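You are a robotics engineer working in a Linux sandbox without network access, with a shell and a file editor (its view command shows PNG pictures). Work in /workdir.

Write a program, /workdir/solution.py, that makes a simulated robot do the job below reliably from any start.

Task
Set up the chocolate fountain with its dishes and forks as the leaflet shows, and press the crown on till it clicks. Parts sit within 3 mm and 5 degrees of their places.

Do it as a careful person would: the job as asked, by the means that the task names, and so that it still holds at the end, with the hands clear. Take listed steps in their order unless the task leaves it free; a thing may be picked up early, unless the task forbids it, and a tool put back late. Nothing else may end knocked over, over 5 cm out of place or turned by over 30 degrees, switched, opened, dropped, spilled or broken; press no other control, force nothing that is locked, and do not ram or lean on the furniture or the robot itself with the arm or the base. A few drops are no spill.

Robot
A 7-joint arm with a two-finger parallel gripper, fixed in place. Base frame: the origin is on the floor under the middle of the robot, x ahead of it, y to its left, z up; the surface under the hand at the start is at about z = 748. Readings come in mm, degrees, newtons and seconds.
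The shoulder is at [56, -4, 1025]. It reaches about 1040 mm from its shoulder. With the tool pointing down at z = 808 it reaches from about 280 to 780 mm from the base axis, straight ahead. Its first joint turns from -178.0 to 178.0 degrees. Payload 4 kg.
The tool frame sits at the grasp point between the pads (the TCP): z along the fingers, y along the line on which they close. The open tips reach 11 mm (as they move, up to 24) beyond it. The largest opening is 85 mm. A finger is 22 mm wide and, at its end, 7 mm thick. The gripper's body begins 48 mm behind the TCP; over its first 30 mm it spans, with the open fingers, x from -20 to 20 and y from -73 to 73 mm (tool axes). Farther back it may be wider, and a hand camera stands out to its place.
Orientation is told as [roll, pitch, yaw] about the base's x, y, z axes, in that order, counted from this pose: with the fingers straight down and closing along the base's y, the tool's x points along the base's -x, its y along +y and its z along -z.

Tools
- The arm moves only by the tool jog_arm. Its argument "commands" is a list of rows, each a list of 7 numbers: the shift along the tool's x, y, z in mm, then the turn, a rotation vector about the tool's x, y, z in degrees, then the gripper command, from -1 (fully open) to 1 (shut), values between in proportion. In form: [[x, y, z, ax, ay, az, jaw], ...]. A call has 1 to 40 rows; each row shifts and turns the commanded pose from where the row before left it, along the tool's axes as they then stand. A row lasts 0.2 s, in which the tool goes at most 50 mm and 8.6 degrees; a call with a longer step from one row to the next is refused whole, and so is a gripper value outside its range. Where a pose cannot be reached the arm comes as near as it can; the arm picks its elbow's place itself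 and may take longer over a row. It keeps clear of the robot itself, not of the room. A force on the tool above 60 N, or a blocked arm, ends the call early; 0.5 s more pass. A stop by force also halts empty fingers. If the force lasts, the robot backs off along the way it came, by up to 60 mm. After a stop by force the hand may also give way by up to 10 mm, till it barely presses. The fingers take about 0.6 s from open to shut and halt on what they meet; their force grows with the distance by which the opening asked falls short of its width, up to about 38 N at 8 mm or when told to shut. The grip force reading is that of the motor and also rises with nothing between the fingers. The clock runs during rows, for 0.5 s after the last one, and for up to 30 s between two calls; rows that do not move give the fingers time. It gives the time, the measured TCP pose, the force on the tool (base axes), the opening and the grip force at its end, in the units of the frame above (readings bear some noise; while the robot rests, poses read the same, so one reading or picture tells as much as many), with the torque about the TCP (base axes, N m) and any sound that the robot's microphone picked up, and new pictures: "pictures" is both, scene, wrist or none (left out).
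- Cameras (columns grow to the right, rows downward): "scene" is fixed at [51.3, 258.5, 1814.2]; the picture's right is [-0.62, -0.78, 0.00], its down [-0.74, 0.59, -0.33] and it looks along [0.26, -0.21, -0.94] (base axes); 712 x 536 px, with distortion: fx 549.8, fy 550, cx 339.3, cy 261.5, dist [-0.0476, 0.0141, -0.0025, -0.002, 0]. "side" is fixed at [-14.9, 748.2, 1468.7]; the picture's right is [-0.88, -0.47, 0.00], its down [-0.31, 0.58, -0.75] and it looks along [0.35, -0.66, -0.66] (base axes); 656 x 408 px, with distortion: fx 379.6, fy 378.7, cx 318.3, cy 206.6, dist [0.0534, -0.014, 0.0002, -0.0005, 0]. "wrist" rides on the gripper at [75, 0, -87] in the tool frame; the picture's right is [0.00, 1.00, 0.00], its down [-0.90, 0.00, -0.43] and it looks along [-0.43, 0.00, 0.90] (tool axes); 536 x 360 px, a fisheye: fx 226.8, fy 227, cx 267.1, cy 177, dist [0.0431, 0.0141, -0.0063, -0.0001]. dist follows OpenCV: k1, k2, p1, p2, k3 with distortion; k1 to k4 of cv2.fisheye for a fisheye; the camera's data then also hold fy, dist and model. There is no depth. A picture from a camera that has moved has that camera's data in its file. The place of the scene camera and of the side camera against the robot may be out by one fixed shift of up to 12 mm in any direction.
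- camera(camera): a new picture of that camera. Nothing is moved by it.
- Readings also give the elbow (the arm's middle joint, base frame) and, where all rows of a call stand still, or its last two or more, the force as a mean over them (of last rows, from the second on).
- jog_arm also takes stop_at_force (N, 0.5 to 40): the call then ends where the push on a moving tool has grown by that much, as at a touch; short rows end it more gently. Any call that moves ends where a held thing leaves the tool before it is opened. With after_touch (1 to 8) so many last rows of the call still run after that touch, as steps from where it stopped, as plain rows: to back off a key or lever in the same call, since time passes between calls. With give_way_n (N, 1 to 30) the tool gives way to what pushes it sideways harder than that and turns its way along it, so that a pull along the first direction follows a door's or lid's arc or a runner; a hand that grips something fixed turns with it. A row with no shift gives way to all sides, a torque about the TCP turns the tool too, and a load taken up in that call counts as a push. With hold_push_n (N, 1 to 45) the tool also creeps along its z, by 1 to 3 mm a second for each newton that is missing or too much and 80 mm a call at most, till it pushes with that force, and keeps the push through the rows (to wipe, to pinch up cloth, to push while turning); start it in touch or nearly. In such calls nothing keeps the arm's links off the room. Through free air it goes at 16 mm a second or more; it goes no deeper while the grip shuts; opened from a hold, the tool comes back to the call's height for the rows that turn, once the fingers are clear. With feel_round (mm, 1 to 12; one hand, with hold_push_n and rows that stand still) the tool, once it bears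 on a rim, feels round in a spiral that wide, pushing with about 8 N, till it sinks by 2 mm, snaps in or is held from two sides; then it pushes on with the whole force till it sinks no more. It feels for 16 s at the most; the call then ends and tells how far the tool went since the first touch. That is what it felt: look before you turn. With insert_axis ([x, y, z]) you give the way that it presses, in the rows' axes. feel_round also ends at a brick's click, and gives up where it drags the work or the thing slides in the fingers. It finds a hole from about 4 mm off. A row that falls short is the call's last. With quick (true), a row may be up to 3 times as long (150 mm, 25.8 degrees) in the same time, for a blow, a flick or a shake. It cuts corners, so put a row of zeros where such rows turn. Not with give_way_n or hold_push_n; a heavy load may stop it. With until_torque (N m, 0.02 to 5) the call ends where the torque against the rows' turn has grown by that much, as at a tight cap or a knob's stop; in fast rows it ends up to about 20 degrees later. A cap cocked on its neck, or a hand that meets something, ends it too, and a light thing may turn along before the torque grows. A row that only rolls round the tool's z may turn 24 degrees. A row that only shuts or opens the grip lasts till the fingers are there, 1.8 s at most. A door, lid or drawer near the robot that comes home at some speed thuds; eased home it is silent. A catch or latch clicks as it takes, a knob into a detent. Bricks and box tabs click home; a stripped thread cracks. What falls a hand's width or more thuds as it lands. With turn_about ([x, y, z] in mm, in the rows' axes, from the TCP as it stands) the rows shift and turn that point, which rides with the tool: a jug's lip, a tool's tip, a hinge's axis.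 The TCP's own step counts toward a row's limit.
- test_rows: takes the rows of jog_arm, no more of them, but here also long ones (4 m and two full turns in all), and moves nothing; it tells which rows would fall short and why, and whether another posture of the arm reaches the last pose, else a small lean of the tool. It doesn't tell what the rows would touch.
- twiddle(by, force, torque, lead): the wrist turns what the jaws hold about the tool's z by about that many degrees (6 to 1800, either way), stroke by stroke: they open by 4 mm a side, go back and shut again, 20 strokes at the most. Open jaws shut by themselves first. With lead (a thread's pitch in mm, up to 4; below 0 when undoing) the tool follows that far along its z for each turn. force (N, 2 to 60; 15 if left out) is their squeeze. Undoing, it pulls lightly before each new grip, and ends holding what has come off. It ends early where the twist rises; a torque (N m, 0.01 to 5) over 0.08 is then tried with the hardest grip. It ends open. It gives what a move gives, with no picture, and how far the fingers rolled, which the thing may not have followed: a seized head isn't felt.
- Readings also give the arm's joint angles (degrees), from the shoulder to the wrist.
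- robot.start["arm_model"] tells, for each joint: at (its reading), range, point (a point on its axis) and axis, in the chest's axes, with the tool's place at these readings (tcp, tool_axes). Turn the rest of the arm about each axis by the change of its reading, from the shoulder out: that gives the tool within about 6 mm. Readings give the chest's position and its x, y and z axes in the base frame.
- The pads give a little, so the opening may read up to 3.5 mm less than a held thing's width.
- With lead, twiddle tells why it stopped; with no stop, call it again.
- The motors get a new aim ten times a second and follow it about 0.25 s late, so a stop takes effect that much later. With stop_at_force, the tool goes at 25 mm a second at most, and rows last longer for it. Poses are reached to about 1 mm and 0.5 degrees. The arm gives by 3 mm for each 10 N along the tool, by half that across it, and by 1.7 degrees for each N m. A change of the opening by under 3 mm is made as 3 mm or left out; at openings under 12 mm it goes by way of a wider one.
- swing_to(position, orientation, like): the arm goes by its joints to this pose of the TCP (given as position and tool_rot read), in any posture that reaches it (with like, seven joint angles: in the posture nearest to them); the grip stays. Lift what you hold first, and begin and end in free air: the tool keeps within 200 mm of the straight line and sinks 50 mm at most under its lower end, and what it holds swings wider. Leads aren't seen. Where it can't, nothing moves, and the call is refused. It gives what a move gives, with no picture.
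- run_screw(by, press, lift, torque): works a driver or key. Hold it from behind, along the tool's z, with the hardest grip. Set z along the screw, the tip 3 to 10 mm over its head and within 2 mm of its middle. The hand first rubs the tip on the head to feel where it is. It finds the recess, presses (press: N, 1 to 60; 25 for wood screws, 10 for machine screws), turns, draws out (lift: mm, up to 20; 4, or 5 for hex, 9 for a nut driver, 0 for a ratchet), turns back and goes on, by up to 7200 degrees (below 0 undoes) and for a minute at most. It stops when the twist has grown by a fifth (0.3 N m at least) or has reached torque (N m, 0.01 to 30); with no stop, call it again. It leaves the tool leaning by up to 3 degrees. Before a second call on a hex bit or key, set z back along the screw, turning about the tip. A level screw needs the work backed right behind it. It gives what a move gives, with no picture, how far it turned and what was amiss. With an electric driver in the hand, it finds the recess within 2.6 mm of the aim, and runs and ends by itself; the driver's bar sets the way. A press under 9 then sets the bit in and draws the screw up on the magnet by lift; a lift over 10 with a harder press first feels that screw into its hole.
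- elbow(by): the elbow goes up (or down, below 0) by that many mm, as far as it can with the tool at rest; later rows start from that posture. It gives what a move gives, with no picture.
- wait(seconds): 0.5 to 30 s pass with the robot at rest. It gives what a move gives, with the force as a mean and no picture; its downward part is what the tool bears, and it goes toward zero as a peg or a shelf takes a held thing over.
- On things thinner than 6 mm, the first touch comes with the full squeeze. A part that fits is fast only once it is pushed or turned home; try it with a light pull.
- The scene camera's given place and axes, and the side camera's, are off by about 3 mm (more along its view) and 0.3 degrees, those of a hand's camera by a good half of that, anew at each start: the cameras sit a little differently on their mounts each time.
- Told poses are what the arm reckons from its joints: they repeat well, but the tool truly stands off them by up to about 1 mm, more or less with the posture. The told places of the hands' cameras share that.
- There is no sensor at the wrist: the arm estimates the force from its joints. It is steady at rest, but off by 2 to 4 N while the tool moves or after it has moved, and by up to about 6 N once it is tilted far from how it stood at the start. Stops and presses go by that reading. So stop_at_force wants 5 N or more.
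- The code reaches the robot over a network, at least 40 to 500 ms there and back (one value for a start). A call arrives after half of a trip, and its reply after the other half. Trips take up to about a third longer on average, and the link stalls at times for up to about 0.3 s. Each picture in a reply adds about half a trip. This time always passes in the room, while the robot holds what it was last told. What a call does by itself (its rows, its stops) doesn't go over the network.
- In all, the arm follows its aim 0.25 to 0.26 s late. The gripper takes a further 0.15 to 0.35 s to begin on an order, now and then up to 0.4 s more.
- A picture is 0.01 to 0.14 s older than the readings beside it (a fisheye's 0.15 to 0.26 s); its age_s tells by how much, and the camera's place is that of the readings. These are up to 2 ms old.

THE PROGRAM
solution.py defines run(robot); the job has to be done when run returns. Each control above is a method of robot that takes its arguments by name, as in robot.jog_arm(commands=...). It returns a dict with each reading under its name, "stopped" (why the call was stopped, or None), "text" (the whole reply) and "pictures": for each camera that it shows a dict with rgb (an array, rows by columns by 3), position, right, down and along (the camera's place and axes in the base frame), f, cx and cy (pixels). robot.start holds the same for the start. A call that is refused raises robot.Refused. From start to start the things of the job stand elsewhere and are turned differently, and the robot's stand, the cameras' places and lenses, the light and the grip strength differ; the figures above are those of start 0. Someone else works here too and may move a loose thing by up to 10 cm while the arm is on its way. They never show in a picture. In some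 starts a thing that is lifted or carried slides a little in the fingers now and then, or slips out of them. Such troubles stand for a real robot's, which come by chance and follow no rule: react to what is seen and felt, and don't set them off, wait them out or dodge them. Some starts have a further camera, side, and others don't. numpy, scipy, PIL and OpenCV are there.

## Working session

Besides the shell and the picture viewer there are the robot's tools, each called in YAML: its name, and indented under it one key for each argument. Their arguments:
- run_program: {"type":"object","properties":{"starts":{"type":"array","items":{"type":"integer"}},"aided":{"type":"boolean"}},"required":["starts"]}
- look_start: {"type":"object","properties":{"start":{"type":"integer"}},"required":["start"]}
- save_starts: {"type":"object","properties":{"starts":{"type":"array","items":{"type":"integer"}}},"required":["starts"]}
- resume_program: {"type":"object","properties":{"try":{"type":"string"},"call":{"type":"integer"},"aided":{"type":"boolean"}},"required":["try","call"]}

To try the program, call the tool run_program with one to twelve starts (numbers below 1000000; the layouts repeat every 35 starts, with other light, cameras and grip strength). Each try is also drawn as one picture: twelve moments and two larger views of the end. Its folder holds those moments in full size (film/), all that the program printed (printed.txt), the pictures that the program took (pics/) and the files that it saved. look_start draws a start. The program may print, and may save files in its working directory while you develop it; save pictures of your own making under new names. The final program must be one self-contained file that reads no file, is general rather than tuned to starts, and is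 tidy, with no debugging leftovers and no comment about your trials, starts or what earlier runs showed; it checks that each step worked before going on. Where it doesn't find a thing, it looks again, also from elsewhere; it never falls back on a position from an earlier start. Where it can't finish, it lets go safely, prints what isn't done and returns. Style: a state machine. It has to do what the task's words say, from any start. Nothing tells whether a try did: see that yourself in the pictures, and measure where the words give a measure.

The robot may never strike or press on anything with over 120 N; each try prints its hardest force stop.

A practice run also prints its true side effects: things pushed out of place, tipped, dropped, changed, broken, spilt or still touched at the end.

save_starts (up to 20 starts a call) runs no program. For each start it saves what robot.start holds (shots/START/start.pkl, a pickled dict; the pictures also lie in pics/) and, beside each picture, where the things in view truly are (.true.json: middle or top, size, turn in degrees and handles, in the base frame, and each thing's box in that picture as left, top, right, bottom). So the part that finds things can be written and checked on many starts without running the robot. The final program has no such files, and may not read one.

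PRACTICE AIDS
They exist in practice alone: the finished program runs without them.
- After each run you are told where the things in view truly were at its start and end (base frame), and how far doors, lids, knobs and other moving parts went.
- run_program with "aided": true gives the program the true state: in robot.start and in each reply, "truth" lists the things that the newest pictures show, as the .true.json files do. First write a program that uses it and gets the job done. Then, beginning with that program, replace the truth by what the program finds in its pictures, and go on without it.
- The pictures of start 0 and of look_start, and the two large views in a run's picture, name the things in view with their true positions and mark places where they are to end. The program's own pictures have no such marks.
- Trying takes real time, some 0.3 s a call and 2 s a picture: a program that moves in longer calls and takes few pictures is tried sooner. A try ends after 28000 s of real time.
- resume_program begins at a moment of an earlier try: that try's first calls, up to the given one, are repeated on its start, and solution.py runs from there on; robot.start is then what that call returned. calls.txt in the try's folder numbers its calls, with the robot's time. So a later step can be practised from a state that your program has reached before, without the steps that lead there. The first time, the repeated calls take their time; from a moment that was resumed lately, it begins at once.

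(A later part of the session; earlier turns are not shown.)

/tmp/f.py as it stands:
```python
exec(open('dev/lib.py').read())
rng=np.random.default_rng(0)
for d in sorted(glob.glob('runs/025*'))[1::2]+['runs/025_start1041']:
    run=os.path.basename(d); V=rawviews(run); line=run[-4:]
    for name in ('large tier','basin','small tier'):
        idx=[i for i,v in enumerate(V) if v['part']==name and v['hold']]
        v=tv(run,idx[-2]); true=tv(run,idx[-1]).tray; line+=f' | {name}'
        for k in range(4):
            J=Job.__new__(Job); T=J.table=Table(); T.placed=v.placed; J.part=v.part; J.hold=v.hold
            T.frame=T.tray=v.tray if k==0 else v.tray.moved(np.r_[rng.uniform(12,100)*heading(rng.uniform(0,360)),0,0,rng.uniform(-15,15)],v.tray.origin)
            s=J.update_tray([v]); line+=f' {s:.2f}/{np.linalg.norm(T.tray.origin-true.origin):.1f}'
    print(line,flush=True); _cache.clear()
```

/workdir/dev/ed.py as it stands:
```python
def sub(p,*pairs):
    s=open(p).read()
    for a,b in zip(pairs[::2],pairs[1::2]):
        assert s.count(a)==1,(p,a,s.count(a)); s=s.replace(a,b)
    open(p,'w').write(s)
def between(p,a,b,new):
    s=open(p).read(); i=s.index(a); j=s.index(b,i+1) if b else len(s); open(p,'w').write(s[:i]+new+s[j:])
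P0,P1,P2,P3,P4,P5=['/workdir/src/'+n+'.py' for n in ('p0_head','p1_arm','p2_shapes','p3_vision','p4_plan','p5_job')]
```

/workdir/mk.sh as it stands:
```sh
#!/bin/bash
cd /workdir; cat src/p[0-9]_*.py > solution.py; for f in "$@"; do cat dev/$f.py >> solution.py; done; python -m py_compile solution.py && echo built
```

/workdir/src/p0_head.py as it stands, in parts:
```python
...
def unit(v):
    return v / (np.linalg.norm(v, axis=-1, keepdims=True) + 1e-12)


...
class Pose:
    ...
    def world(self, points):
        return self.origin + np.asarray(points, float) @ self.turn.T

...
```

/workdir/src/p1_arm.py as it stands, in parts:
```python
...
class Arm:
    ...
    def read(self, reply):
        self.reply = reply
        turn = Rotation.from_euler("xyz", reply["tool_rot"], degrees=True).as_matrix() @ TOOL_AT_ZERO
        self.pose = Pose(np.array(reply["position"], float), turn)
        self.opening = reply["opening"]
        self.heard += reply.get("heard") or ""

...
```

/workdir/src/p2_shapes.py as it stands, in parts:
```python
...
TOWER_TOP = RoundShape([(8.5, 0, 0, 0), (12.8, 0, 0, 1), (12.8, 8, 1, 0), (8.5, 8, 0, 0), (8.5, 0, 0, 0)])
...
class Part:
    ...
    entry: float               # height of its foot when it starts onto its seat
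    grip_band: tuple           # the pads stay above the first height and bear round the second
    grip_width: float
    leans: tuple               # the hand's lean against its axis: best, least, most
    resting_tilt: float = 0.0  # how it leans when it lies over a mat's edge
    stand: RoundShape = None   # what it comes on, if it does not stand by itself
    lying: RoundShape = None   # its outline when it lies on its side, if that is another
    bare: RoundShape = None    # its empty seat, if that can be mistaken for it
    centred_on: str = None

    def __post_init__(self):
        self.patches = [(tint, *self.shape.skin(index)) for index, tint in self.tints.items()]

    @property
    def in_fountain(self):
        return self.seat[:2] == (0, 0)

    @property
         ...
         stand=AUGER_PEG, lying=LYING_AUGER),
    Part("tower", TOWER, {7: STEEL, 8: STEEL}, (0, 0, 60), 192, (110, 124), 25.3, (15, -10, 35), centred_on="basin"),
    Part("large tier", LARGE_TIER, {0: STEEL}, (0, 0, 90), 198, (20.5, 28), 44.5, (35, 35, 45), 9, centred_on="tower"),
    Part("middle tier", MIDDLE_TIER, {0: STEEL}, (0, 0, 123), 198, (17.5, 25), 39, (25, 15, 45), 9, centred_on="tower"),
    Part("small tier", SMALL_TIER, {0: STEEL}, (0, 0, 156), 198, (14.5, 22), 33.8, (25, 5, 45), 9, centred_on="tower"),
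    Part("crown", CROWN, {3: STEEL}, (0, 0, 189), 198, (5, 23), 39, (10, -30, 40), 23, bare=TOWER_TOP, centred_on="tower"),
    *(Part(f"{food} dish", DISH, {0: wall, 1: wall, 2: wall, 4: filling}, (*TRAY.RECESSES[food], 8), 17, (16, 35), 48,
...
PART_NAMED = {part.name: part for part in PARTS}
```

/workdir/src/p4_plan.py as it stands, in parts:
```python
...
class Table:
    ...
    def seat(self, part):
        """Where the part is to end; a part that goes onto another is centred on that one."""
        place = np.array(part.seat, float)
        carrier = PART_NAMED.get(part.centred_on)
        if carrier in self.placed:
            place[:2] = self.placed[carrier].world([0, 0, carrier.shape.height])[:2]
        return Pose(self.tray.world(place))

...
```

```bash
cd /workdir; cat > /tmp/e.py <<'EOF'
exec(open('dev/ed.py').read())
sub(P4,'''        """Where the part is to end; a part that goes onto another is centred on that one."""
        place = np.array(part.seat, float)
        carrier = PART_NAMED.get(part.centred_on)
        if carrier in self.placed:
            place[:2] = self.placed[carrier].world([0, 0, carrier.shape.height])[:2]
''','''        """Where the part is to end; on another part, as near the fountain's axis as its play there allows."""
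        place = np.array(part.seat, float)
        carrier = PART_NAMED.get(part.goes_on)
        if carrier in self.placed:
            centre = self.placed[carrier].world([0, 0, carrier.shape.height])[:2]
            place[:2] = max(np.linalg.norm(centre) - part.play, 0) * unit(centre)
''')
sub(P2,'''    centred_on: str = None
''','''    goes_on: str = None        # the part that carries it, and how far it can shift on that one
    play: float = 0.0
''')
sub(P2,'''25.3, (15, -10, 35), centred_on="basin"),''','''25.3, (15, -10, 35),
         goes_on="basin", play=0.8),''')
sub(P2,'''(35, 35, 45), 9, centred_on="tower"),''','''(35, 35, 45), 9,
         goes_on="tower", play=0.5),''')
sub(P2,'''(25, 15, 45), 9, centred_on="tower"),''','''(25, 15, 45), 9,
         goes_on="tower", play=0.5),''')
sub(P2,'''(25, 5, 45), 9, centred_on="tower"),''','''(25, 5, 45), 9,
         goes_on="tower", play=0.5),''')
sub(P2,'''23, bare=TOWER_TOP, centred_on="tower"),''','''23,
         bare=TOWER_TOP, goes_on="tower"),''')
EOF
python /tmp/e.py; grep -n "centred_on" -r src dev | head; ./mk.sh trace; python -c "import solution"; cat dev/trace.py | head -60; cat dev/sum2.py
```

```text
built


# ---- development tracing
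import pickle as _pickle, time as _time, functools as _ft
np.set_printoptions(precision=1, suppress=True, linewidth=200)
_out = open("trace.txt", "w"); _views = []; _J = []; _calls = [0]; _truth = {}
def _log(*a): print(*a, file=_out, flush=True)
def _fmt(p):
    if p is None: return "None"
    t = _J[0].table.tray
    return f"{t.local(p.origin) + [0,0,t.origin[2]-748] if t else p.origin} tilt {p.tilt:.1f}"
def _true(part):
    for n, t in _truth.items():
        if all(w in n for w in part.name.split()): return t
def _err(part, p):
    t = _true(part)
    if t is None or p is None: return ""
    h = 20.3 if part.shape is DISH else 68 if part.shape is TOWER else part.shape.height / 2
    return f" ERR {p.world([0,0,h]) - t['centre']} truetilt {t['tilt']}"
def _wrap(owner, name, after):
    f = getattr(owner, name) if not isinstance(owner, dict) else owner[name]
    @_ft.wraps(f)
    def g(*a, **k):
        r = f(*a, **k); after(r, *a, **k); return r
    if isinstance(owner, dict): owner[name] = g
    else: setattr(owner, name, g)
_init = Job.__init__
def _init2(self, robot):
    _J.append(self); _init(self, robot)
Job.__init__ = _init2
def _look(self):
    d = self.robot.camera(camera="wrist"); _calls[0] += 1; picture = d["pictures"]["wrist"]
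    _truth.clear(); _truth.update({t["name"]: t for t in d.get("truth") or []})
    t = self.table
    _views.append(dict(tag=_calls[0], pic={k: (cv2.imencode(".png", v)[1] if k == "rgb" else v) for k, v in picture.items()}, truth=d.get("truth"), position=self.arm.pose.origin, axes=self.arm.pose.turn, opening=self.arm.opening,
        mount=self.mount, balance=self.balance, part=self.part and self.part.name, hold=self.hold and (self.hold.origin.copy(), self.hold.turn), tray=t.tray and (t.tray.origin, t.tray.turn),
        loose={p.name: (q.origin, q.turn) for p, q in t.loose.items()}, placed={p.name: (q.origin, q.turn) for p, q in t.placed.items()}))
    _log(f"  view {len(_views)-1} call {_calls[0]}")
    return View(picture, self.arm.pose, self.arm.opening, self.mount, self.balance)
Job.look = _look
def _jog(r, self, rows, **o):
    _calls[0] += 1; d = self.reply
    extra = {k: v for k, v in d.items() if k not in ("stopped", "text", "time", "position", "tool_rot", "force", "ft_torque", "opening", "gripper_force", "joint angles", "elbow", "chest position", "chest axes", "pictures", "truth", "mean force", "stops so far", "joints allow a turn about the tool's z of") and not k.startswith("stopped in")}
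    if d["stopped"] or extra or o: _log(f"  jog {_calls[0]} {o} {_fmt(self.pose)} F {d['force']} w {d['opening']} {(d['stopped'] or '')[:60]} {extra or ''}")
_wrap(Arm, "jog", _jog)
def _swing(r, self, p): _calls[0] += 1; _log(f"  swing {_calls[0]} {r} {self.reply['joint angles']}")
_wrap(Arm, "swing", _swing)
_le = Arm.lift_elbow
def _le2(self):
    b = self.reply; _le(self)
    if self.reply is not b:
        _calls[0] += 1; _log(f"  elbow {_calls[0]} {b['joint angles']} -> {self.reply['joint angles']} dt {self.reply['time'] - b['time']:.1f} moved {np.array(self.reply['position']) - b['position']}")
Arm.lift_elbow = _le2
_wrap(Job, "seated", lambda r, self, part, v: _log(f"  seated {part.name} {likeness(part, r, v) if r else 0:.2f} {_fmt(r)}{_err(part, r)}"))
def _follow(r, self, poses, *a, **o):
    if not r and not self.reply["stopped"]: _log("  SHORT", _fmt(self.pose), "goal", _fmt(poses[-1]), self.reply["joint angles"], self.reply["text"].split("\n")[-1][:200])
_wrap(Arm, "follow", _follow)
_wrap(Arm, "grip", lambda r, self, w: w == 0 and _log("  grip", self.opening, self.reply["gripper_force"]))
for _s in State:
    if _s is not State.DONE:
import sys,re
for d in sys.argv[1:]:
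    L=open(d+'/trace.txt').read().split('\n'); out=[]; buf=[]; view=''
    normal={('FIND_TRAY','SURVEY'),('SURVEY','NEXT_PART'),('NEXT_PART','FIND_PART'),('FIND_PART','TAKE'),('TAKE','CARRY'),('CARRY','INSERT'),('INSERT','CHECK'),('CHECK','NEXT_PART'),('NEXT_PART','PRESS_CROWN'),('PRESS_CROWN','NEXT_PART'),('NEXT_PART','FINAL_CHECK'),('FINAL_CHECK','FINISH'),('FINISH','DONE')}
    for l in L:
        m=re.match(r'([A-Z_]+) (.*) -> ([A-Z_]+) ',l)
        if l.startswith('  view'): view=l.split()[1]; continue
        if not m: buf.append(l); continue
        n=sum('stopped' in b for b in buf)
        if m[1]=='INSERT' and n>3: out.append(f'{m[2]} {n} touches')
        if m[1]=='TAKE' and n: out.append(f'{m[2]} TOUCH in take')
        for b in buf:
            if 'SHORT' in b and m[1]!='PRESS_CROWN': out.append(f'SHORT {m[1]} {m[2]}')
            if b.startswith('##') and 'has clicked' not in b and 'set up' not in b: out.append(b[3:50])
            if 'heard' in b and 'snap' not in b: out.append(b[b.index("'heard'"):][:50])
            if 'tray False' in b: out.append(b[:18])
            e=re.match(r'  held .*ERR \[(.*?)\]',b)
            if e and max(abs(float(x)) for x in e[1].split())>3.2: out.append(f'held err {m[2]} v{view} [{e[1]}]')
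        if (m[1],m[3]) not in normal: out.append(f'{m[1]}>{m[3]} {m[2]} v{view}')
        buf=[]
    print(d[5:],'; '.join(out))
```

run_program:
  starts: [115,104,3020,1004,1016,1020,3049,3094,176,234]
  aided: true

```text
start 115: the program ran to its end; ended at 921 s after 503 calls; force stops 0; side effects: none; picture: runs/041_start115/film.png
truly, at the start (base frame, mm): chocolate fountain base middle [335.0, 460.0, 786.0], turned -45.0 degrees; fountain basin middle [124.0, 762.0, 775.0], turned -44.0 degrees; spiral auger middle [618.0, 318.0, 825.0], turned -45.0 degrees; fountain tower middle [554.0, 382.0, 828.0], turned -45.0 degrees; large fountain tier middle [116.0, 565.0, 776.0], turned -44.0 degrees; middle fountain tier middle [2.0, 660.0, 775.0], turned -44.0 degrees; small fountain tier middle [243.0, 672.0, 773.0], turned -44.0 degrees; strawberry dish middle [503.0, 157.0, 780.0], turned -45.0 degrees; marshmallow dish middle [393.0, 239.0, 780.0], turned 26.0 degrees; banana dish middle [552.0, 39.0, 775.0], turned 70.0 degrees; fudge dish middle [457.0, 204.0, 780.0], turned -45.0 degrees; blue dipping fork middle [621.0, 181.0, 814.0], turned -45.0 degrees; green dipping fork middle [527.0, 275.0, 814.0], turned -45.0 degrees; orange dipping fork middle [481.0, 321.0, 814.0], turned -45.0 degrees; purple dipping fork middle [574.0, 228.0, 814.0], turned -45.0 degrees; fountain crown middle [682.0, 255.0, 772.0], turned -45.0 degrees
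truly, at the end (base frame, mm): chocolate fountain base middle [335.0, 460.0, 786.0], turned -45.0 degrees; fountain basin middle [364.0, 488.0, 819.0], turned -66.0 degrees; spiral auger middle [363.0, 487.0, 873.0], turned -15.0 degrees; fountain tower middle [364.0, 488.0, 876.0], turned -23.0 degrees; large fountain tier middle [363.0, 488.0, 854.0], turned -74.0 degrees; middle fountain tier middle [363.0, 489.0, 886.0], turned -53.0 degrees; small fountain tier middle [364.0, 488.0, 917.0], turned -58.0 degrees; strawberry dish middle [206.0, 467.0, 776.0], turned 38.0 degrees; marshmallow dish middle [251.0, 421.0, 776.0], turned -19.0 degrees; banana dish middle [298.0, 377.0, 776.0], turned -142.0 degrees; fudge dish middle [342.0, 330.0, 776.0], turned 16.0 degrees; blue dipping fork middle [250.0, 528.0, 816.0], turned 8.0 degrees; green dipping fork middle [303.0, 580.0, 816.0], turned -9.0 degrees; orange dipping fork middle [455.0, 427.0, 816.0], turned -37.0 degrees; purple dipping fork middle [403.0, 375.0, 816.0], turned -23.0 degrees; fountain crown middle [364.0, 488.0, 948.0], turned -7.0 degrees
The fountain is set up.

start 104: the program ran to its end; ended at 893 s after 531 calls; force stops 0; side effects: none; picture: runs/041_start104/film.png
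truly, at the start (base frame, mm): chocolate fountain base middle [370.0, 424.0, 786.0], turned -45.0 degrees; fountain basin middle [165.0, 728.0, 775.0], turned -45.0 degrees; spiral auger middle [653.0, 283.0, 825.0], turned -45.0 degrees; fountain tower middle [590.0, 347.0, 828.0], turned -45.0 degrees; large fountain tier middle [153.0, 532.0, 776.0], turned -45.0 degrees; middle fountain tier middle [15.0, 591.0, 775.0], turned -105.0 degrees; small fountain tier middle [283.0, 637.0, 773.0], turned -45.0 degrees; strawberry dish middle [539.0, 122.0, 780.0], turned -45.0 degrees; marshmallow dish middle [390.0, 201.0, 780.0], turned 47.0 degrees; banana dish middle [612.0, 17.0, 768.0], turned -84.0 degrees; fudge dish middle [492.0, 168.0, 780.0], turned -45.0 degrees; blue dipping fork middle [656.0, 146.0, 814.0], turned -45.0 degrees; green dipping fork middle [563.0, 239.0, 814.0], turned -45.0 degrees; orange dipping fork middle [516.0, 286.0, 814.0], turned -45.0 degrees; purple dipping fork middle [609.0, 193.0, 814.0], turned -45.0 degrees; fountain crown middle [717.0, 219.0, 772.0], turned -45.0 degrees
truly, at the end (base frame, mm): chocolate fountain base middle [370.0, 424.0, 786.0], turned -45.0 degrees; fountain basin middle [399.0, 452.0, 819.0], turned -75.0 degrees; spiral auger middle [399.0, 452.0, 873.0], turned -15.0 degrees; fountain tower middle [399.0, 452.0, 876.0], turned -22.0 degrees; large fountain tier middle [399.0, 453.0, 854.0], turned -68.0 degrees; middle fountain tier middle [399.0, 453.0, 886.0], turned -129.0 degrees; small fountain tier middle [399.0, 452.0, 917.0], turned -67.0 degrees; strawberry dish middle [242.0, 432.0, 776.0], turned 38.0 degrees; marshmallow dish middle [287.0, 385.0, 776.0], turned 10.0 degrees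; banana dish middle [333.0, 341.0, 776.0], turned -1.0 degrees; fudge dish middle [379.0, 296.0, 776.0], turned 8.0 degrees; blue dipping fork middle [286.0, 492.0, 816.0], turned 7.0 degrees; green dipping fork middle [338.0, 545.0, 816.0], turned -8.0 degrees; orange dipping fork middle [491.0, 392.0, 816.0], turned -31.0 degrees; purple dipping fork middle [438.0, 340.0, 816.0], turned -24.0 degrees; fountain crown middle [399.0, 452.0, 948.0], turned -14.0 degrees
The fountain is set up.

start 3020: the program ran to its end; ended at 821 s after 502 calls; force stops 0; side effects: none; picture: runs/041_start3020/film.png
truly, at the start (base frame, mm): chocolate fountain base middle [335.0, 460.0, 786.0], turned -45.0 degrees; fountain basin middle [124.0, 762.0, 775.0], turned -44.0 degrees; spiral auger middle [618.0, 318.0, 825.0], turned -45.0 degrees; fountain tower middle [554.0, 382.0, 828.0], turned -45.0 degrees; large fountain tier middle [116.0, 565.0, 776.0], turned -44.0 degrees; middle fountain tier middle [2.0, 660.0, 775.0], turned -44.0 degrees; small fountain tier middle [243.0, 672.0, 773.0], turned -44.0 degrees; strawberry dish middle [503.0, 157.0, 780.0], turned -45.0 degrees; marshmallow dish middle [393.0, 239.0, 780.0], turned 26.0 degrees; banana dish middle [552.0, 39.0, 775.0], turned 70.0 degrees; fudge dish middle [457.0, 204.0, 780.0], turned -45.0 degrees; blue dipping fork middle [621.0, 181.0, 814.0], turned -45.0 degrees; green dipping fork middle [527.0, 275.0, 814.0], turned -45.0 degrees; orange dipping fork middle [481.0, 321.0, 814.0], turned -45.0 degrees; purple dipping fork middle [574.0, 228.0, 814.0], turned -45.0 degrees; fountain crown middle [682.0, 255.0, 772.0], turned -45.0 degrees
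truly, at the end (base frame, mm): chocolate fountain base middle [335.0, 460.0, 786.0], turned -45.0 degrees; fountain basin middle [364.0, 488.0, 819.0], turned -66.0 degrees; spiral auger middle [364.0, 488.0, 873.0], turned -16.0 degrees; fountain tower middle [365.0, 488.0, 876.0], turned -33.0 degrees; large fountain tier middle [366.0, 488.0, 854.0], turned -67.0 degrees; middle fountain tier middle [365.0, 489.0, 886.0], turned -74.0 degrees; small fountain tier middle [365.0, 488.0, 917.0], turned -54.0 degrees; strawberry dish middle [206.0, 467.0, 776.0], turned 30.0 degrees; marshmallow dish middle [252.0, 421.0, 776.0], turned -19.0 degrees; banana dish middle [296.0, 377.0, 776.0], turned -142.0 degrees; fudge dish middle [343.0, 331.0, 776.0], turned 7.0 degrees; blue dipping fork middle [250.0, 528.0, 816.0], turned 7.0 degrees; green dipping fork middle [302.0, 580.0, 816.0], turned -10.0 degrees; orange dipping fork middle [455.0, 427.0, 816.0], turned -35.0 degrees; purple dipping fork middle [403.0, 375.0, 816.0], turned -23.0 degrees; fountain crown middle [365.0, 488.0, 948.0], turned -7.0 degrees
The fountain is set up.

start 1004: the program ran to its end; ended at 860 s after 507 calls; force stops 0; side effects: none; picture: runs/041_start1004/film.png
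truly, at the start (base frame, mm): chocolate fountain base middle [335.0, 460.0, 786.0], turned -45.0 degrees; fountain basin middle [118.0, 763.0, 775.0], turned -43.0 degrees; spiral auger middle [618.0, 318.0, 825.0], turned -45.0 degrees; fountain tower middle [554.0, 382.0, 828.0], turned -45.0 degrees; large fountain tier middle [114.0, 566.0, 776.0], turned -43.0 degrees; middle fountain tier middle [-31.0, 617.0, 775.0], turned 16.0 degrees; small fountain tier middle [239.0, 676.0, 773.0], turned -43.0 degrees; strawberry dish middle [419.0, 185.0, 780.0], turned 20.0 degrees; marshmallow dish middle [382.0, 256.0, 780.0], turned -122.0 degrees; banana dish middle [541.0, 82.0, 780.0], turned 143.0 degrees; fudge dish middle [459.0, 100.0, 774.0], turned 128.0 degrees; blue dipping fork middle [621.0, 181.0, 814.0], turned -45.0 degrees; green dipping fork middle [527.0, 275.0, 814.0], turned -45.0 degrees; orange dipping fork middle [481.0, 321.0, 814.0], turned -45.0 degrees; purple dipping fork middle [574.0, 228.0, 814.0], turned -45.0 degrees; fountain crown middle [682.0, 255.0, 772.0], turned -45.0 degrees
truly, at the end (base frame, mm): chocolate fountain base middle [335.0, 460.0, 786.0], turned -45.0 degrees; fountain basin middle [363.0, 487.0, 819.0], turned -65.0 degrees; spiral auger middle [363.0, 487.0, 873.0], turned -11.0 degrees; fountain tower middle [364.0, 488.0, 876.0], turned -23.0 degrees; large fountain tier middle [365.0, 488.0, 854.0], turned -65.0 degrees; middle fountain tier middle [365.0, 488.0, 886.0], turned -21.0 degrees; small fountain tier middle [365.0, 487.0, 917.0], turned -56.0 degrees; strawberry dish middle [206.0, 467.0, 776.0], turned 87.0 degrees; marshmallow dish middle [251.0, 421.0, 776.0], turned -168.0 degrees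; banana dish middle [297.0, 377.0, 776.0], turned -120.0 degrees; fudge dish middle [342.0, 331.0, 776.0], turned 149.0 degrees; blue dipping fork middle [250.0, 528.0, 816.0], turned 7.0 degrees; green dipping fork middle [302.0, 580.0, 816.0], turned -8.0 degrees; orange dipping fork middle [455.0, 427.0, 816.0], turned -37.0 degrees; purple dipping fork middle [403.0, 375.0, 816.0], turned -22.0 degrees; fountain crown middle [364.0, 488.0, 948.0], turned -8.0 degrees
The fountain is set up.

start 1016: the program ran to its end; ended at 869 s after 498 calls; force stops 0; side effects: none; picture: runs/041_start1016/film.png
truly, at the start (base frame, mm): chocolate fountain base middle [264.0, 460.0, 786.0], turned -45.0 degrees; fountain basin middle [47.0, 760.0, 775.0], turned -43.0 degrees; spiral auger middle [547.0, 318.0, 825.0], turned -45.0 degrees; fountain tower middle [484.0, 382.0, 828.0], turned -45.0 degrees; large fountain tier middle [42.0, 563.0, 776.0], turned -43.0 degrees; middle fountain tier middle [-74.0, 656.0, 775.0], turned -43.0 degrees; small fountain tier middle [168.0, 673.0, 773.0], turned -43.0 degrees; strawberry dish middle [368.0, 159.0, 780.0], turned 124.0 degrees; marshmallow dish middle [323.0, 238.0, 780.0], turned -45.0 degrees; banana dish middle [479.0, 110.0, 780.0], turned -45.0 degrees; fudge dish middle [427.0, 62.0, 774.0], turned -63.0 degrees; blue dipping fork middle [550.0, 181.0, 814.0], turned -45.0 degrees; green dipping fork middle [457.0, 274.0, 814.0], turned -45.0 degrees; orange dipping fork middle [410.0, 321.0, 814.0], turned -45.0 degrees; purple dipping fork middle [503.0, 228.0, 814.0], turned -45.0 degrees; fountain crown middle [611.0, 255.0, 772.0], turned -45.0 degrees
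truly, at the end (base frame, mm): chocolate fountain base middle [264.0, 460.0, 786.0], turned -45.0 degrees; fountain basin middle [292.0, 488.0, 819.0], turned -58.0 degrees; spiral auger middle [292.0, 488.0, 873.0], turned -8.0 degrees; fountain tower middle [292.0, 488.0, 876.0], turned -23.0 degrees; large fountain tier middle [292.0, 488.0, 854.0], turned -65.0 degrees; middle fountain tier middle [292.0, 489.0, 886.0], turned -77.0 degrees; small fountain tier middle [292.0, 489.0, 917.0], turned -31.0 degrees; strawberry dish middle [136.0, 467.0, 776.0], turned -161.0 degrees; marshmallow dish middle [181.0, 422.0, 776.0], turned -97.0 degrees; banana dish middle [227.0, 377.0, 776.0], turned 45.0 degrees; fudge dish middle [271.0, 331.0, 776.0], turned -40.0 degrees; blue dipping fork middle [180.0, 527.0, 816.0], turned 8.0 degrees; green dipping fork middle [232.0, 580.0, 816.0], turned -7.0 degrees; orange dipping fork middle [385.0, 427.0, 816.0], turned -37.0 degrees; purple dipping fork middle [332.0, 375.0, 816.0], turned -23.0 degrees; fountain crown middle [292.0, 488.0, 948.0], turned 0.0 degrees
The fountain is set up.

start 1020: the program ran to its end; ended at 952 s after 536 calls; force stops 0; side effects: none; picture: runs/041_start1020/film.png
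truly, at the start (base frame, mm): chocolate fountain base middle [370.0, 495.0, 786.0], turned -45.0 degrees; fountain basin middle [165.0, 799.0, 775.0], turned -45.0 degrees; spiral auger middle [653.0, 349.0, 825.0], turned -45.0 degrees; fountain tower middle [589.0, 413.0, 828.0], turned -45.0 degrees; large fountain tier middle [152.0, 603.0, 776.0], turned -45.0 degrees; middle fountain tier middle [41.0, 700.0, 775.0], turned -45.0 degrees; small fountain tier middle [283.0, 707.0, 773.0], turned -45.0 degrees; strawberry dish middle [538.0, 188.0, 780.0], turned -45.0 degrees; marshmallow dish middle [445.0, 281.0, 780.0], turned -45.0 degrees; banana dish middle [613.0, 62.0, 771.0], turned -149.0 degrees; fudge dish middle [491.0, 235.0, 780.0], turned -45.0 degrees; blue dipping fork middle [655.0, 212.0, 814.0], turned -45.0 degrees; green dipping fork middle [562.0, 305.0, 814.0], turned -45.0 degrees; orange dipping fork middle [515.0, 352.0, 814.0], turned -45.0 degrees; purple dipping fork middle [609.0, 258.0, 814.0], turned -45.0 degrees; fountain crown middle [716.0, 285.0, 772.0], turned -45.0 degrees
truly, at the end (base frame, mm): chocolate fountain base middle [370.0, 495.0, 786.0], turned -45.0 degrees; fountain basin middle [398.0, 523.0, 819.0], turned -67.0 degrees; spiral auger middle [398.0, 523.0, 873.0], turned -15.0 degrees; fountain tower middle [397.0, 523.0, 876.0], turned -23.0 degrees; large fountain tier middle [396.0, 523.0, 854.0], turned -68.0 degrees; middle fountain tier middle [398.0, 522.0, 886.0], turned -83.0 degrees; small fountain tier middle [397.0, 523.0, 917.0], turned -67.0 degrees; strawberry dish middle [241.0, 503.0, 776.0], turned 37.0 degrees; marshmallow dish middle [287.0, 458.0, 776.0], turned -90.0 degrees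; banana dish middle [332.0, 412.0, 776.0], turned -87.0 degrees; fudge dish middle [377.0, 366.0, 776.0], turned 16.0 degrees; blue dipping fork middle [286.0, 563.0, 816.0], turned -2.0 degrees; green dipping fork middle [338.0, 615.0, 816.0], turned -9.0 degrees; orange dipping fork middle [491.0, 462.0, 816.0], turned -37.0 degrees; purple dipping fork middle [438.0, 410.0, 816.0], turned -24.0 degrees; fountain crown middle [397.0, 523.0, 948.0], turned -8.0 degrees
The fountain is set up.

start 3049: the program ran to its end; ended at 866 s after 511 calls; force stops 0; side effects: none; picture: runs/041_start3049/film.png
truly, at the start (base frame, mm): chocolate fountain base middle [335.0, 530.0, 786.0], turned -45.0 degrees; fountain basin middle [115.0, 847.0, 775.0], turned -45.0 degrees; spiral auger middle [618.0, 389.0, 825.0], turned -45.0 degrees; fountain tower middle [554.0, 453.0, 828.0], turned -45.0 degrees; large fountain tier middle [102.0, 651.0, 776.0], turned -45.0 degrees; middle fountain tier middle [-79.0, 762.0, 771.0], turned -34.0 degrees; small fountain tier middle [232.0, 756.0, 773.0], turned -45.0 degrees; strawberry dish middle [432.0, 197.0, 768.0], turned 82.0 degrees; marshmallow dish middle [384.0, 318.0, 780.0], turned 61.0 degrees; banana dish middle [550.0, 181.0, 780.0], turned -45.0 degrees; fudge dish middle [457.0, 275.0, 780.0], turned -45.0 degrees; blue dipping fork middle [621.0, 252.0, 814.0], turned -45.0 degrees; green dipping fork middle [527.0, 345.0, 814.0], turned -45.0 degrees; orange dipping fork middle [481.0, 392.0, 814.0], turned -45.0 degrees; purple dipping fork middle [574.0, 299.0, 814.0], turned -45.0 degrees; fountain crown middle [682.0, 326.0, 772.0], turned -45.0 degrees
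truly, at the end (base frame, mm): chocolate fountain base middle [335.0, 530.0, 786.0], turned -45.0 degrees; fountain basin middle [364.0, 559.0, 819.0], turned -78.0 degrees; spiral auger middle [363.0, 559.0, 873.0], turned -22.0 degrees; fountain tower middle [363.0, 559.0, 876.0], turned -31.0 degrees; large fountain tier middle [363.0, 559.0, 854.0], turned -81.0 degrees; middle fountain tier middle [363.0, 560.0, 886.0], turned -83.0 degrees; small fountain tier middle [364.0, 560.0, 917.0], turned -60.0 degrees; strawberry dish middle [207.0, 538.0, 776.0], turned 158.0 degrees; marshmallow dish middle [251.0, 493.0, 776.0], turned 8.0 degrees; banana dish middle [296.0, 448.0, 776.0], turned 38.0 degrees; fudge dish middle [342.0, 402.0, 776.0], turned -30.0 degrees; blue dipping fork middle [250.0, 598.0, 816.0], turned 7.0 degrees; green dipping fork middle [302.0, 651.0, 816.0], turned -14.0 degrees; orange dipping fork middle [455.0, 498.0, 816.0], turned -37.0 degrees; purple dipping fork middle [403.0, 446.0, 816.0], turned -23.0 degrees; fountain crown middle [363.0, 559.0, 948.0], turned -6.0 degrees
The fountain is set up.

start 3094: the program ran to its end; ended at 1048 s after 513 calls; force stops 0; side effects: none; picture: runs/041_start3094/film.png
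truly, at the start (base frame, mm): chocolate fountain base middle [370.0, 424.0, 786.0], turned -45.0 degrees; fountain basin middle [136.0, 737.0, 775.0], turned -41.0 degrees; spiral auger middle [646.0, 276.0, 825.0], turned -45.0 degrees; fountain tower middle [582.0, 339.0, 828.0], turned -45.0 degrees; large fountain tier middle [138.0, 540.0, 776.0], turned -41.0 degrees; middle fountain tier middle [20.0, 629.0, 775.0], turned -41.0 degrees; small fountain tier middle [260.0, 654.0, 773.0], turned -41.0 degrees; strawberry dish middle [533.0, 114.0, 780.0], turned -45.0 degrees; marshmallow dish middle [439.0, 207.0, 780.0], turned -45.0 degrees; banana dish middle [576.0, 44.0, 780.0], turned -151.0 degrees; fudge dish middle [486.0, 160.0, 780.0], turned -45.0 degrees; blue dipping fork middle [650.0, 139.0, 814.0], turned -45.0 degrees; green dipping fork middle [556.0, 232.0, 814.0], turned -45.0 degrees; orange dipping fork middle [509.0, 278.0, 814.0], turned -45.0 degrees; purple dipping fork middle [603.0, 185.0, 814.0], turned -45.0 degrees; fountain crown middle [710.0, 213.0, 772.0], turned -45.0 degrees
truly, at the end (base frame, mm): chocolate fountain base middle [370.0, 424.0, 786.0], turned -45.0 degrees; fountain basin middle [398.0, 453.0, 819.0], turned -70.0 degrees; spiral auger middle [399.0, 452.0, 873.0], turned -15.0 degrees; fountain tower middle [399.0, 452.0, 876.0], turned -6.0 degrees; large fountain tier middle [399.0, 451.0, 854.0], turned -40.0 degrees; middle fountain tier middle [399.0, 452.0, 886.0], turned -78.0 degrees; small fountain tier middle [399.0, 453.0, 917.0], turned -62.0 degrees; strawberry dish middle [242.0, 431.0, 776.0], turned 39.0 degrees; marshmallow dish middle [287.0, 386.0, 776.0], turned -83.0 degrees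; banana dish middle [333.0, 341.0, 776.0], turned -53.0 degrees; fudge dish middle [379.0, 295.0, 776.0], turned 8.0 degrees; blue dipping fork middle [285.0, 492.0, 816.0], turned 8.0 degrees; green dipping fork middle [338.0, 545.0, 816.0], turned -9.0 degrees; orange dipping fork middle [491.0, 392.0, 816.0], turned -30.0 degrees; purple dipping fork middle [438.0, 340.0, 816.0], turned -22.0 degrees; fountain crown middle [399.0, 452.0, 948.0], turned -16.0 degrees
The fountain is set up.

start 176: the program ran to its end; ended at 852 s after 509 calls; force stops 0; side effects: none; picture: runs/041_start176/film.png
truly, at the start (base frame, mm): chocolate fountain base middle [264.0, 460.0, 786.0], turned -45.0 degrees; fountain basin middle [47.0, 760.0, 775.0], turned -43.0 degrees; spiral auger middle [547.0, 318.0, 825.0], turned -45.0 degrees; fountain tower middle [484.0, 382.0, 828.0], turned -45.0 degrees; large fountain tier middle [41.0, 563.0, 776.0], turned -43.0 degrees; middle fountain tier middle [-74.0, 656.0, 775.0], turned -43.0 degrees; small fountain tier middle [167.0, 673.0, 773.0], turned -43.0 degrees; strawberry dish middle [368.0, 159.0, 780.0], turned 124.0 degrees; marshmallow dish middle [323.0, 238.0, 780.0], turned -45.0 degrees; banana dish middle [479.0, 110.0, 780.0], turned -45.0 degrees; fudge dish middle [427.0, 62.0, 774.0], turned -63.0 degrees; blue dipping fork middle [550.0, 181.0, 814.0], turned -45.0 degrees; green dipping fork middle [457.0, 275.0, 814.0], turned -45.0 degrees; orange dipping fork middle [410.0, 321.0, 814.0], turned -45.0 degrees; purple dipping fork middle [503.0, 228.0, 814.0], turned -45.0 degrees; fountain crown middle [611.0, 255.0, 772.0], turned -45.0 degrees
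truly, at the end (base frame, mm): chocolate fountain base middle [264.0, 460.0, 786.0], turned -45.0 degrees; fountain basin middle [293.0, 487.0, 819.0], turned -66.0 degrees; spiral auger middle [293.0, 488.0, 873.0], turned -6.0 degrees; fountain tower middle [293.0, 487.0, 876.0], turned -25.0 degrees; large fountain tier middle [292.0, 486.0, 854.0], turned -65.0 degrees; middle fountain tier middle [292.0, 487.0, 886.0], turned -68.0 degrees; small fountain tier middle [293.0, 488.0, 917.0], turned -58.0 degrees; strawberry dish middle [136.0, 466.0, 776.0], turned -168.0 degrees; marshmallow dish middle [181.0, 421.0, 776.0], turned 15.0 degrees; banana dish middle [226.0, 376.0, 776.0], turned 45.0 degrees; fudge dish middle [271.0, 332.0, 776.0], turned -33.0 degrees; blue dipping fork middle [179.0, 528.0, 816.0], turned 7.0 degrees; green dipping fork middle [232.0, 580.0, 816.0], turned -8.0 degrees; orange dipping fork middle [384.0, 427.0, 816.0], turned -37.0 degrees; purple dipping fork middle [332.0, 375.0, 816.0], turned -24.0 degrees; fountain crown middle [293.0, 487.0, 948.0], turned 0.0 degrees
The fountain is set up.

start 234: the program ran to its end; ended at 798 s after 500 calls; force stops 0; side effects: none; picture: runs/041_start234/film.png
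truly, at the start (base frame, mm): chocolate fountain base middle [335.0, 460.0, 786.0], turned -45.0 degrees; fountain basin middle [118.0, 763.0, 775.0], turned -43.0 degrees; spiral auger middle [618.0, 318.0, 825.0], turned -45.0 degrees; fountain tower middle [554.0, 382.0, 828.0], turned -45.0 degrees; large fountain tier middle [114.0, 566.0, 776.0], turned -43.0 degrees; middle fountain tier middle [-31.0, 617.0, 775.0], turned 16.0 degrees; small fountain tier middle [239.0, 676.0, 773.0], turned -43.0 degrees; strawberry dish middle [419.0, 185.0, 780.0], turned 20.0 degrees; marshmallow dish middle [382.0, 256.0, 780.0], turned -122.0 degrees; banana dish middle [541.0, 82.0, 780.0], turned 143.0 degrees; fudge dish middle [459.0, 100.0, 774.0], turned 128.0 degrees; blue dipping fork middle [621.0, 181.0, 814.0], turned -45.0 degrees; green dipping fork middle [527.0, 275.0, 814.0], turned -45.0 degrees; orange dipping fork middle [481.0, 321.0, 814.0], turned -45.0 degrees; purple dipping fork middle [574.0, 228.0, 814.0], turned -45.0 degrees; fountain crown middle [682.0, 255.0, 772.0], turned -45.0 degrees
truly, at the end (base frame, mm): chocolate fountain base middle [335.0, 460.0, 786.0], turned -45.0 degrees; fountain basin middle [364.0, 488.0, 819.0], turned -65.0 degrees; spiral auger middle [364.0, 488.0, 873.0], turned -15.0 degrees; fountain tower middle [364.0, 488.0, 876.0], turned -23.0 degrees; large fountain tier middle [365.0, 488.0, 854.0], turned -95.0 degrees; middle fountain tier middle [364.0, 488.0, 886.0], turned -20.0 degrees; small fountain tier middle [365.0, 489.0, 917.0], turned -56.0 degrees; strawberry dish middle [207.0, 467.0, 776.0], turned 87.0 degrees; marshmallow dish middle [252.0, 422.0, 776.0], turned -168.0 degrees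; banana dish middle [298.0, 376.0, 776.0], turned -120.0 degrees; fudge dish middle [342.0, 331.0, 776.0], turned 149.0 degrees; blue dipping fork middle [250.0, 528.0, 816.0], turned 7.0 degrees; green dipping fork middle [302.0, 580.0, 816.0], turned -9.0 degrees; orange dipping fork middle [455.0, 427.0, 816.0], turned -36.0 degrees; purple dipping fork middle [403.0, 375.0, 816.0], turned -24.0 degrees; fountain crown middle [364.0, 488.0, 948.0], turned -7.0 degrees
The fountain is set up.
```

```bash
cd /workdir; python dev/ends.py 041; python dev/sum2.py runs/041*
```

```text
10
basin        mean [-0.07 -0.35] sd [0.54 0.61] pct50/90/max [0.83 1.17 1.32]  vs basin [0. 0.] vs tower [0.5  1.41]
auger        mean [-0.22 -0.35] sd [0.54 0.52] pct50/90/max [0.83 1.16 1.19]  vs basin [0.   1.41] vs tower [0.5  1.41]
tower        mean [-0.   -0.42] sd [0.66 0.78] pct50/90/max [0.87 1.76 1.86]  vs basin [0.5  1.41] vs tower [0. 0.]
large tier   mean [-0.07 -0.49] sd [1.23 1.18] pct50/90/max [1.83 2.76 2.86]  vs basin [1.21 2.24] vs tower [1.   1.41]
middle tier  mean [ 0.28 -0.14] sd [0.92 0.85] pct50/90/max [1.23 1.88 2.05]  vs basin [1.21 2.24] vs tower [1.   1.41]
small tier   mean [ 0.49 -0.35] sd [0.88 0.99] pct50/90/max [1.41 2.06 2.18]  vs basin [1. 2.] vs tower [1.   1.41]
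crown        mean [-0.   -0.42] sd [0.66 0.78] pct50/90/max [0.87 1.76 1.86]  vs basin [0.5  1.41] vs tower [0. 0.]
[('041_start1020', 2.7), ('041_start3020', 2.9)]
041_start1004 crown 4 touches
041_start1016 
041_start1020 CARRY>SET_DOWN banana dish v79; SET_DOWN>FIND_PART banana dish v79
041_start104 SHORT FIND_PART basin; FIND_PART>FIND_PART small tier v55; crown 6 touches
041_start115 
041_start176 
041_start234 
041_start3020 SHORT FIND_PART basin
041_start3049 
041_start3094 
```

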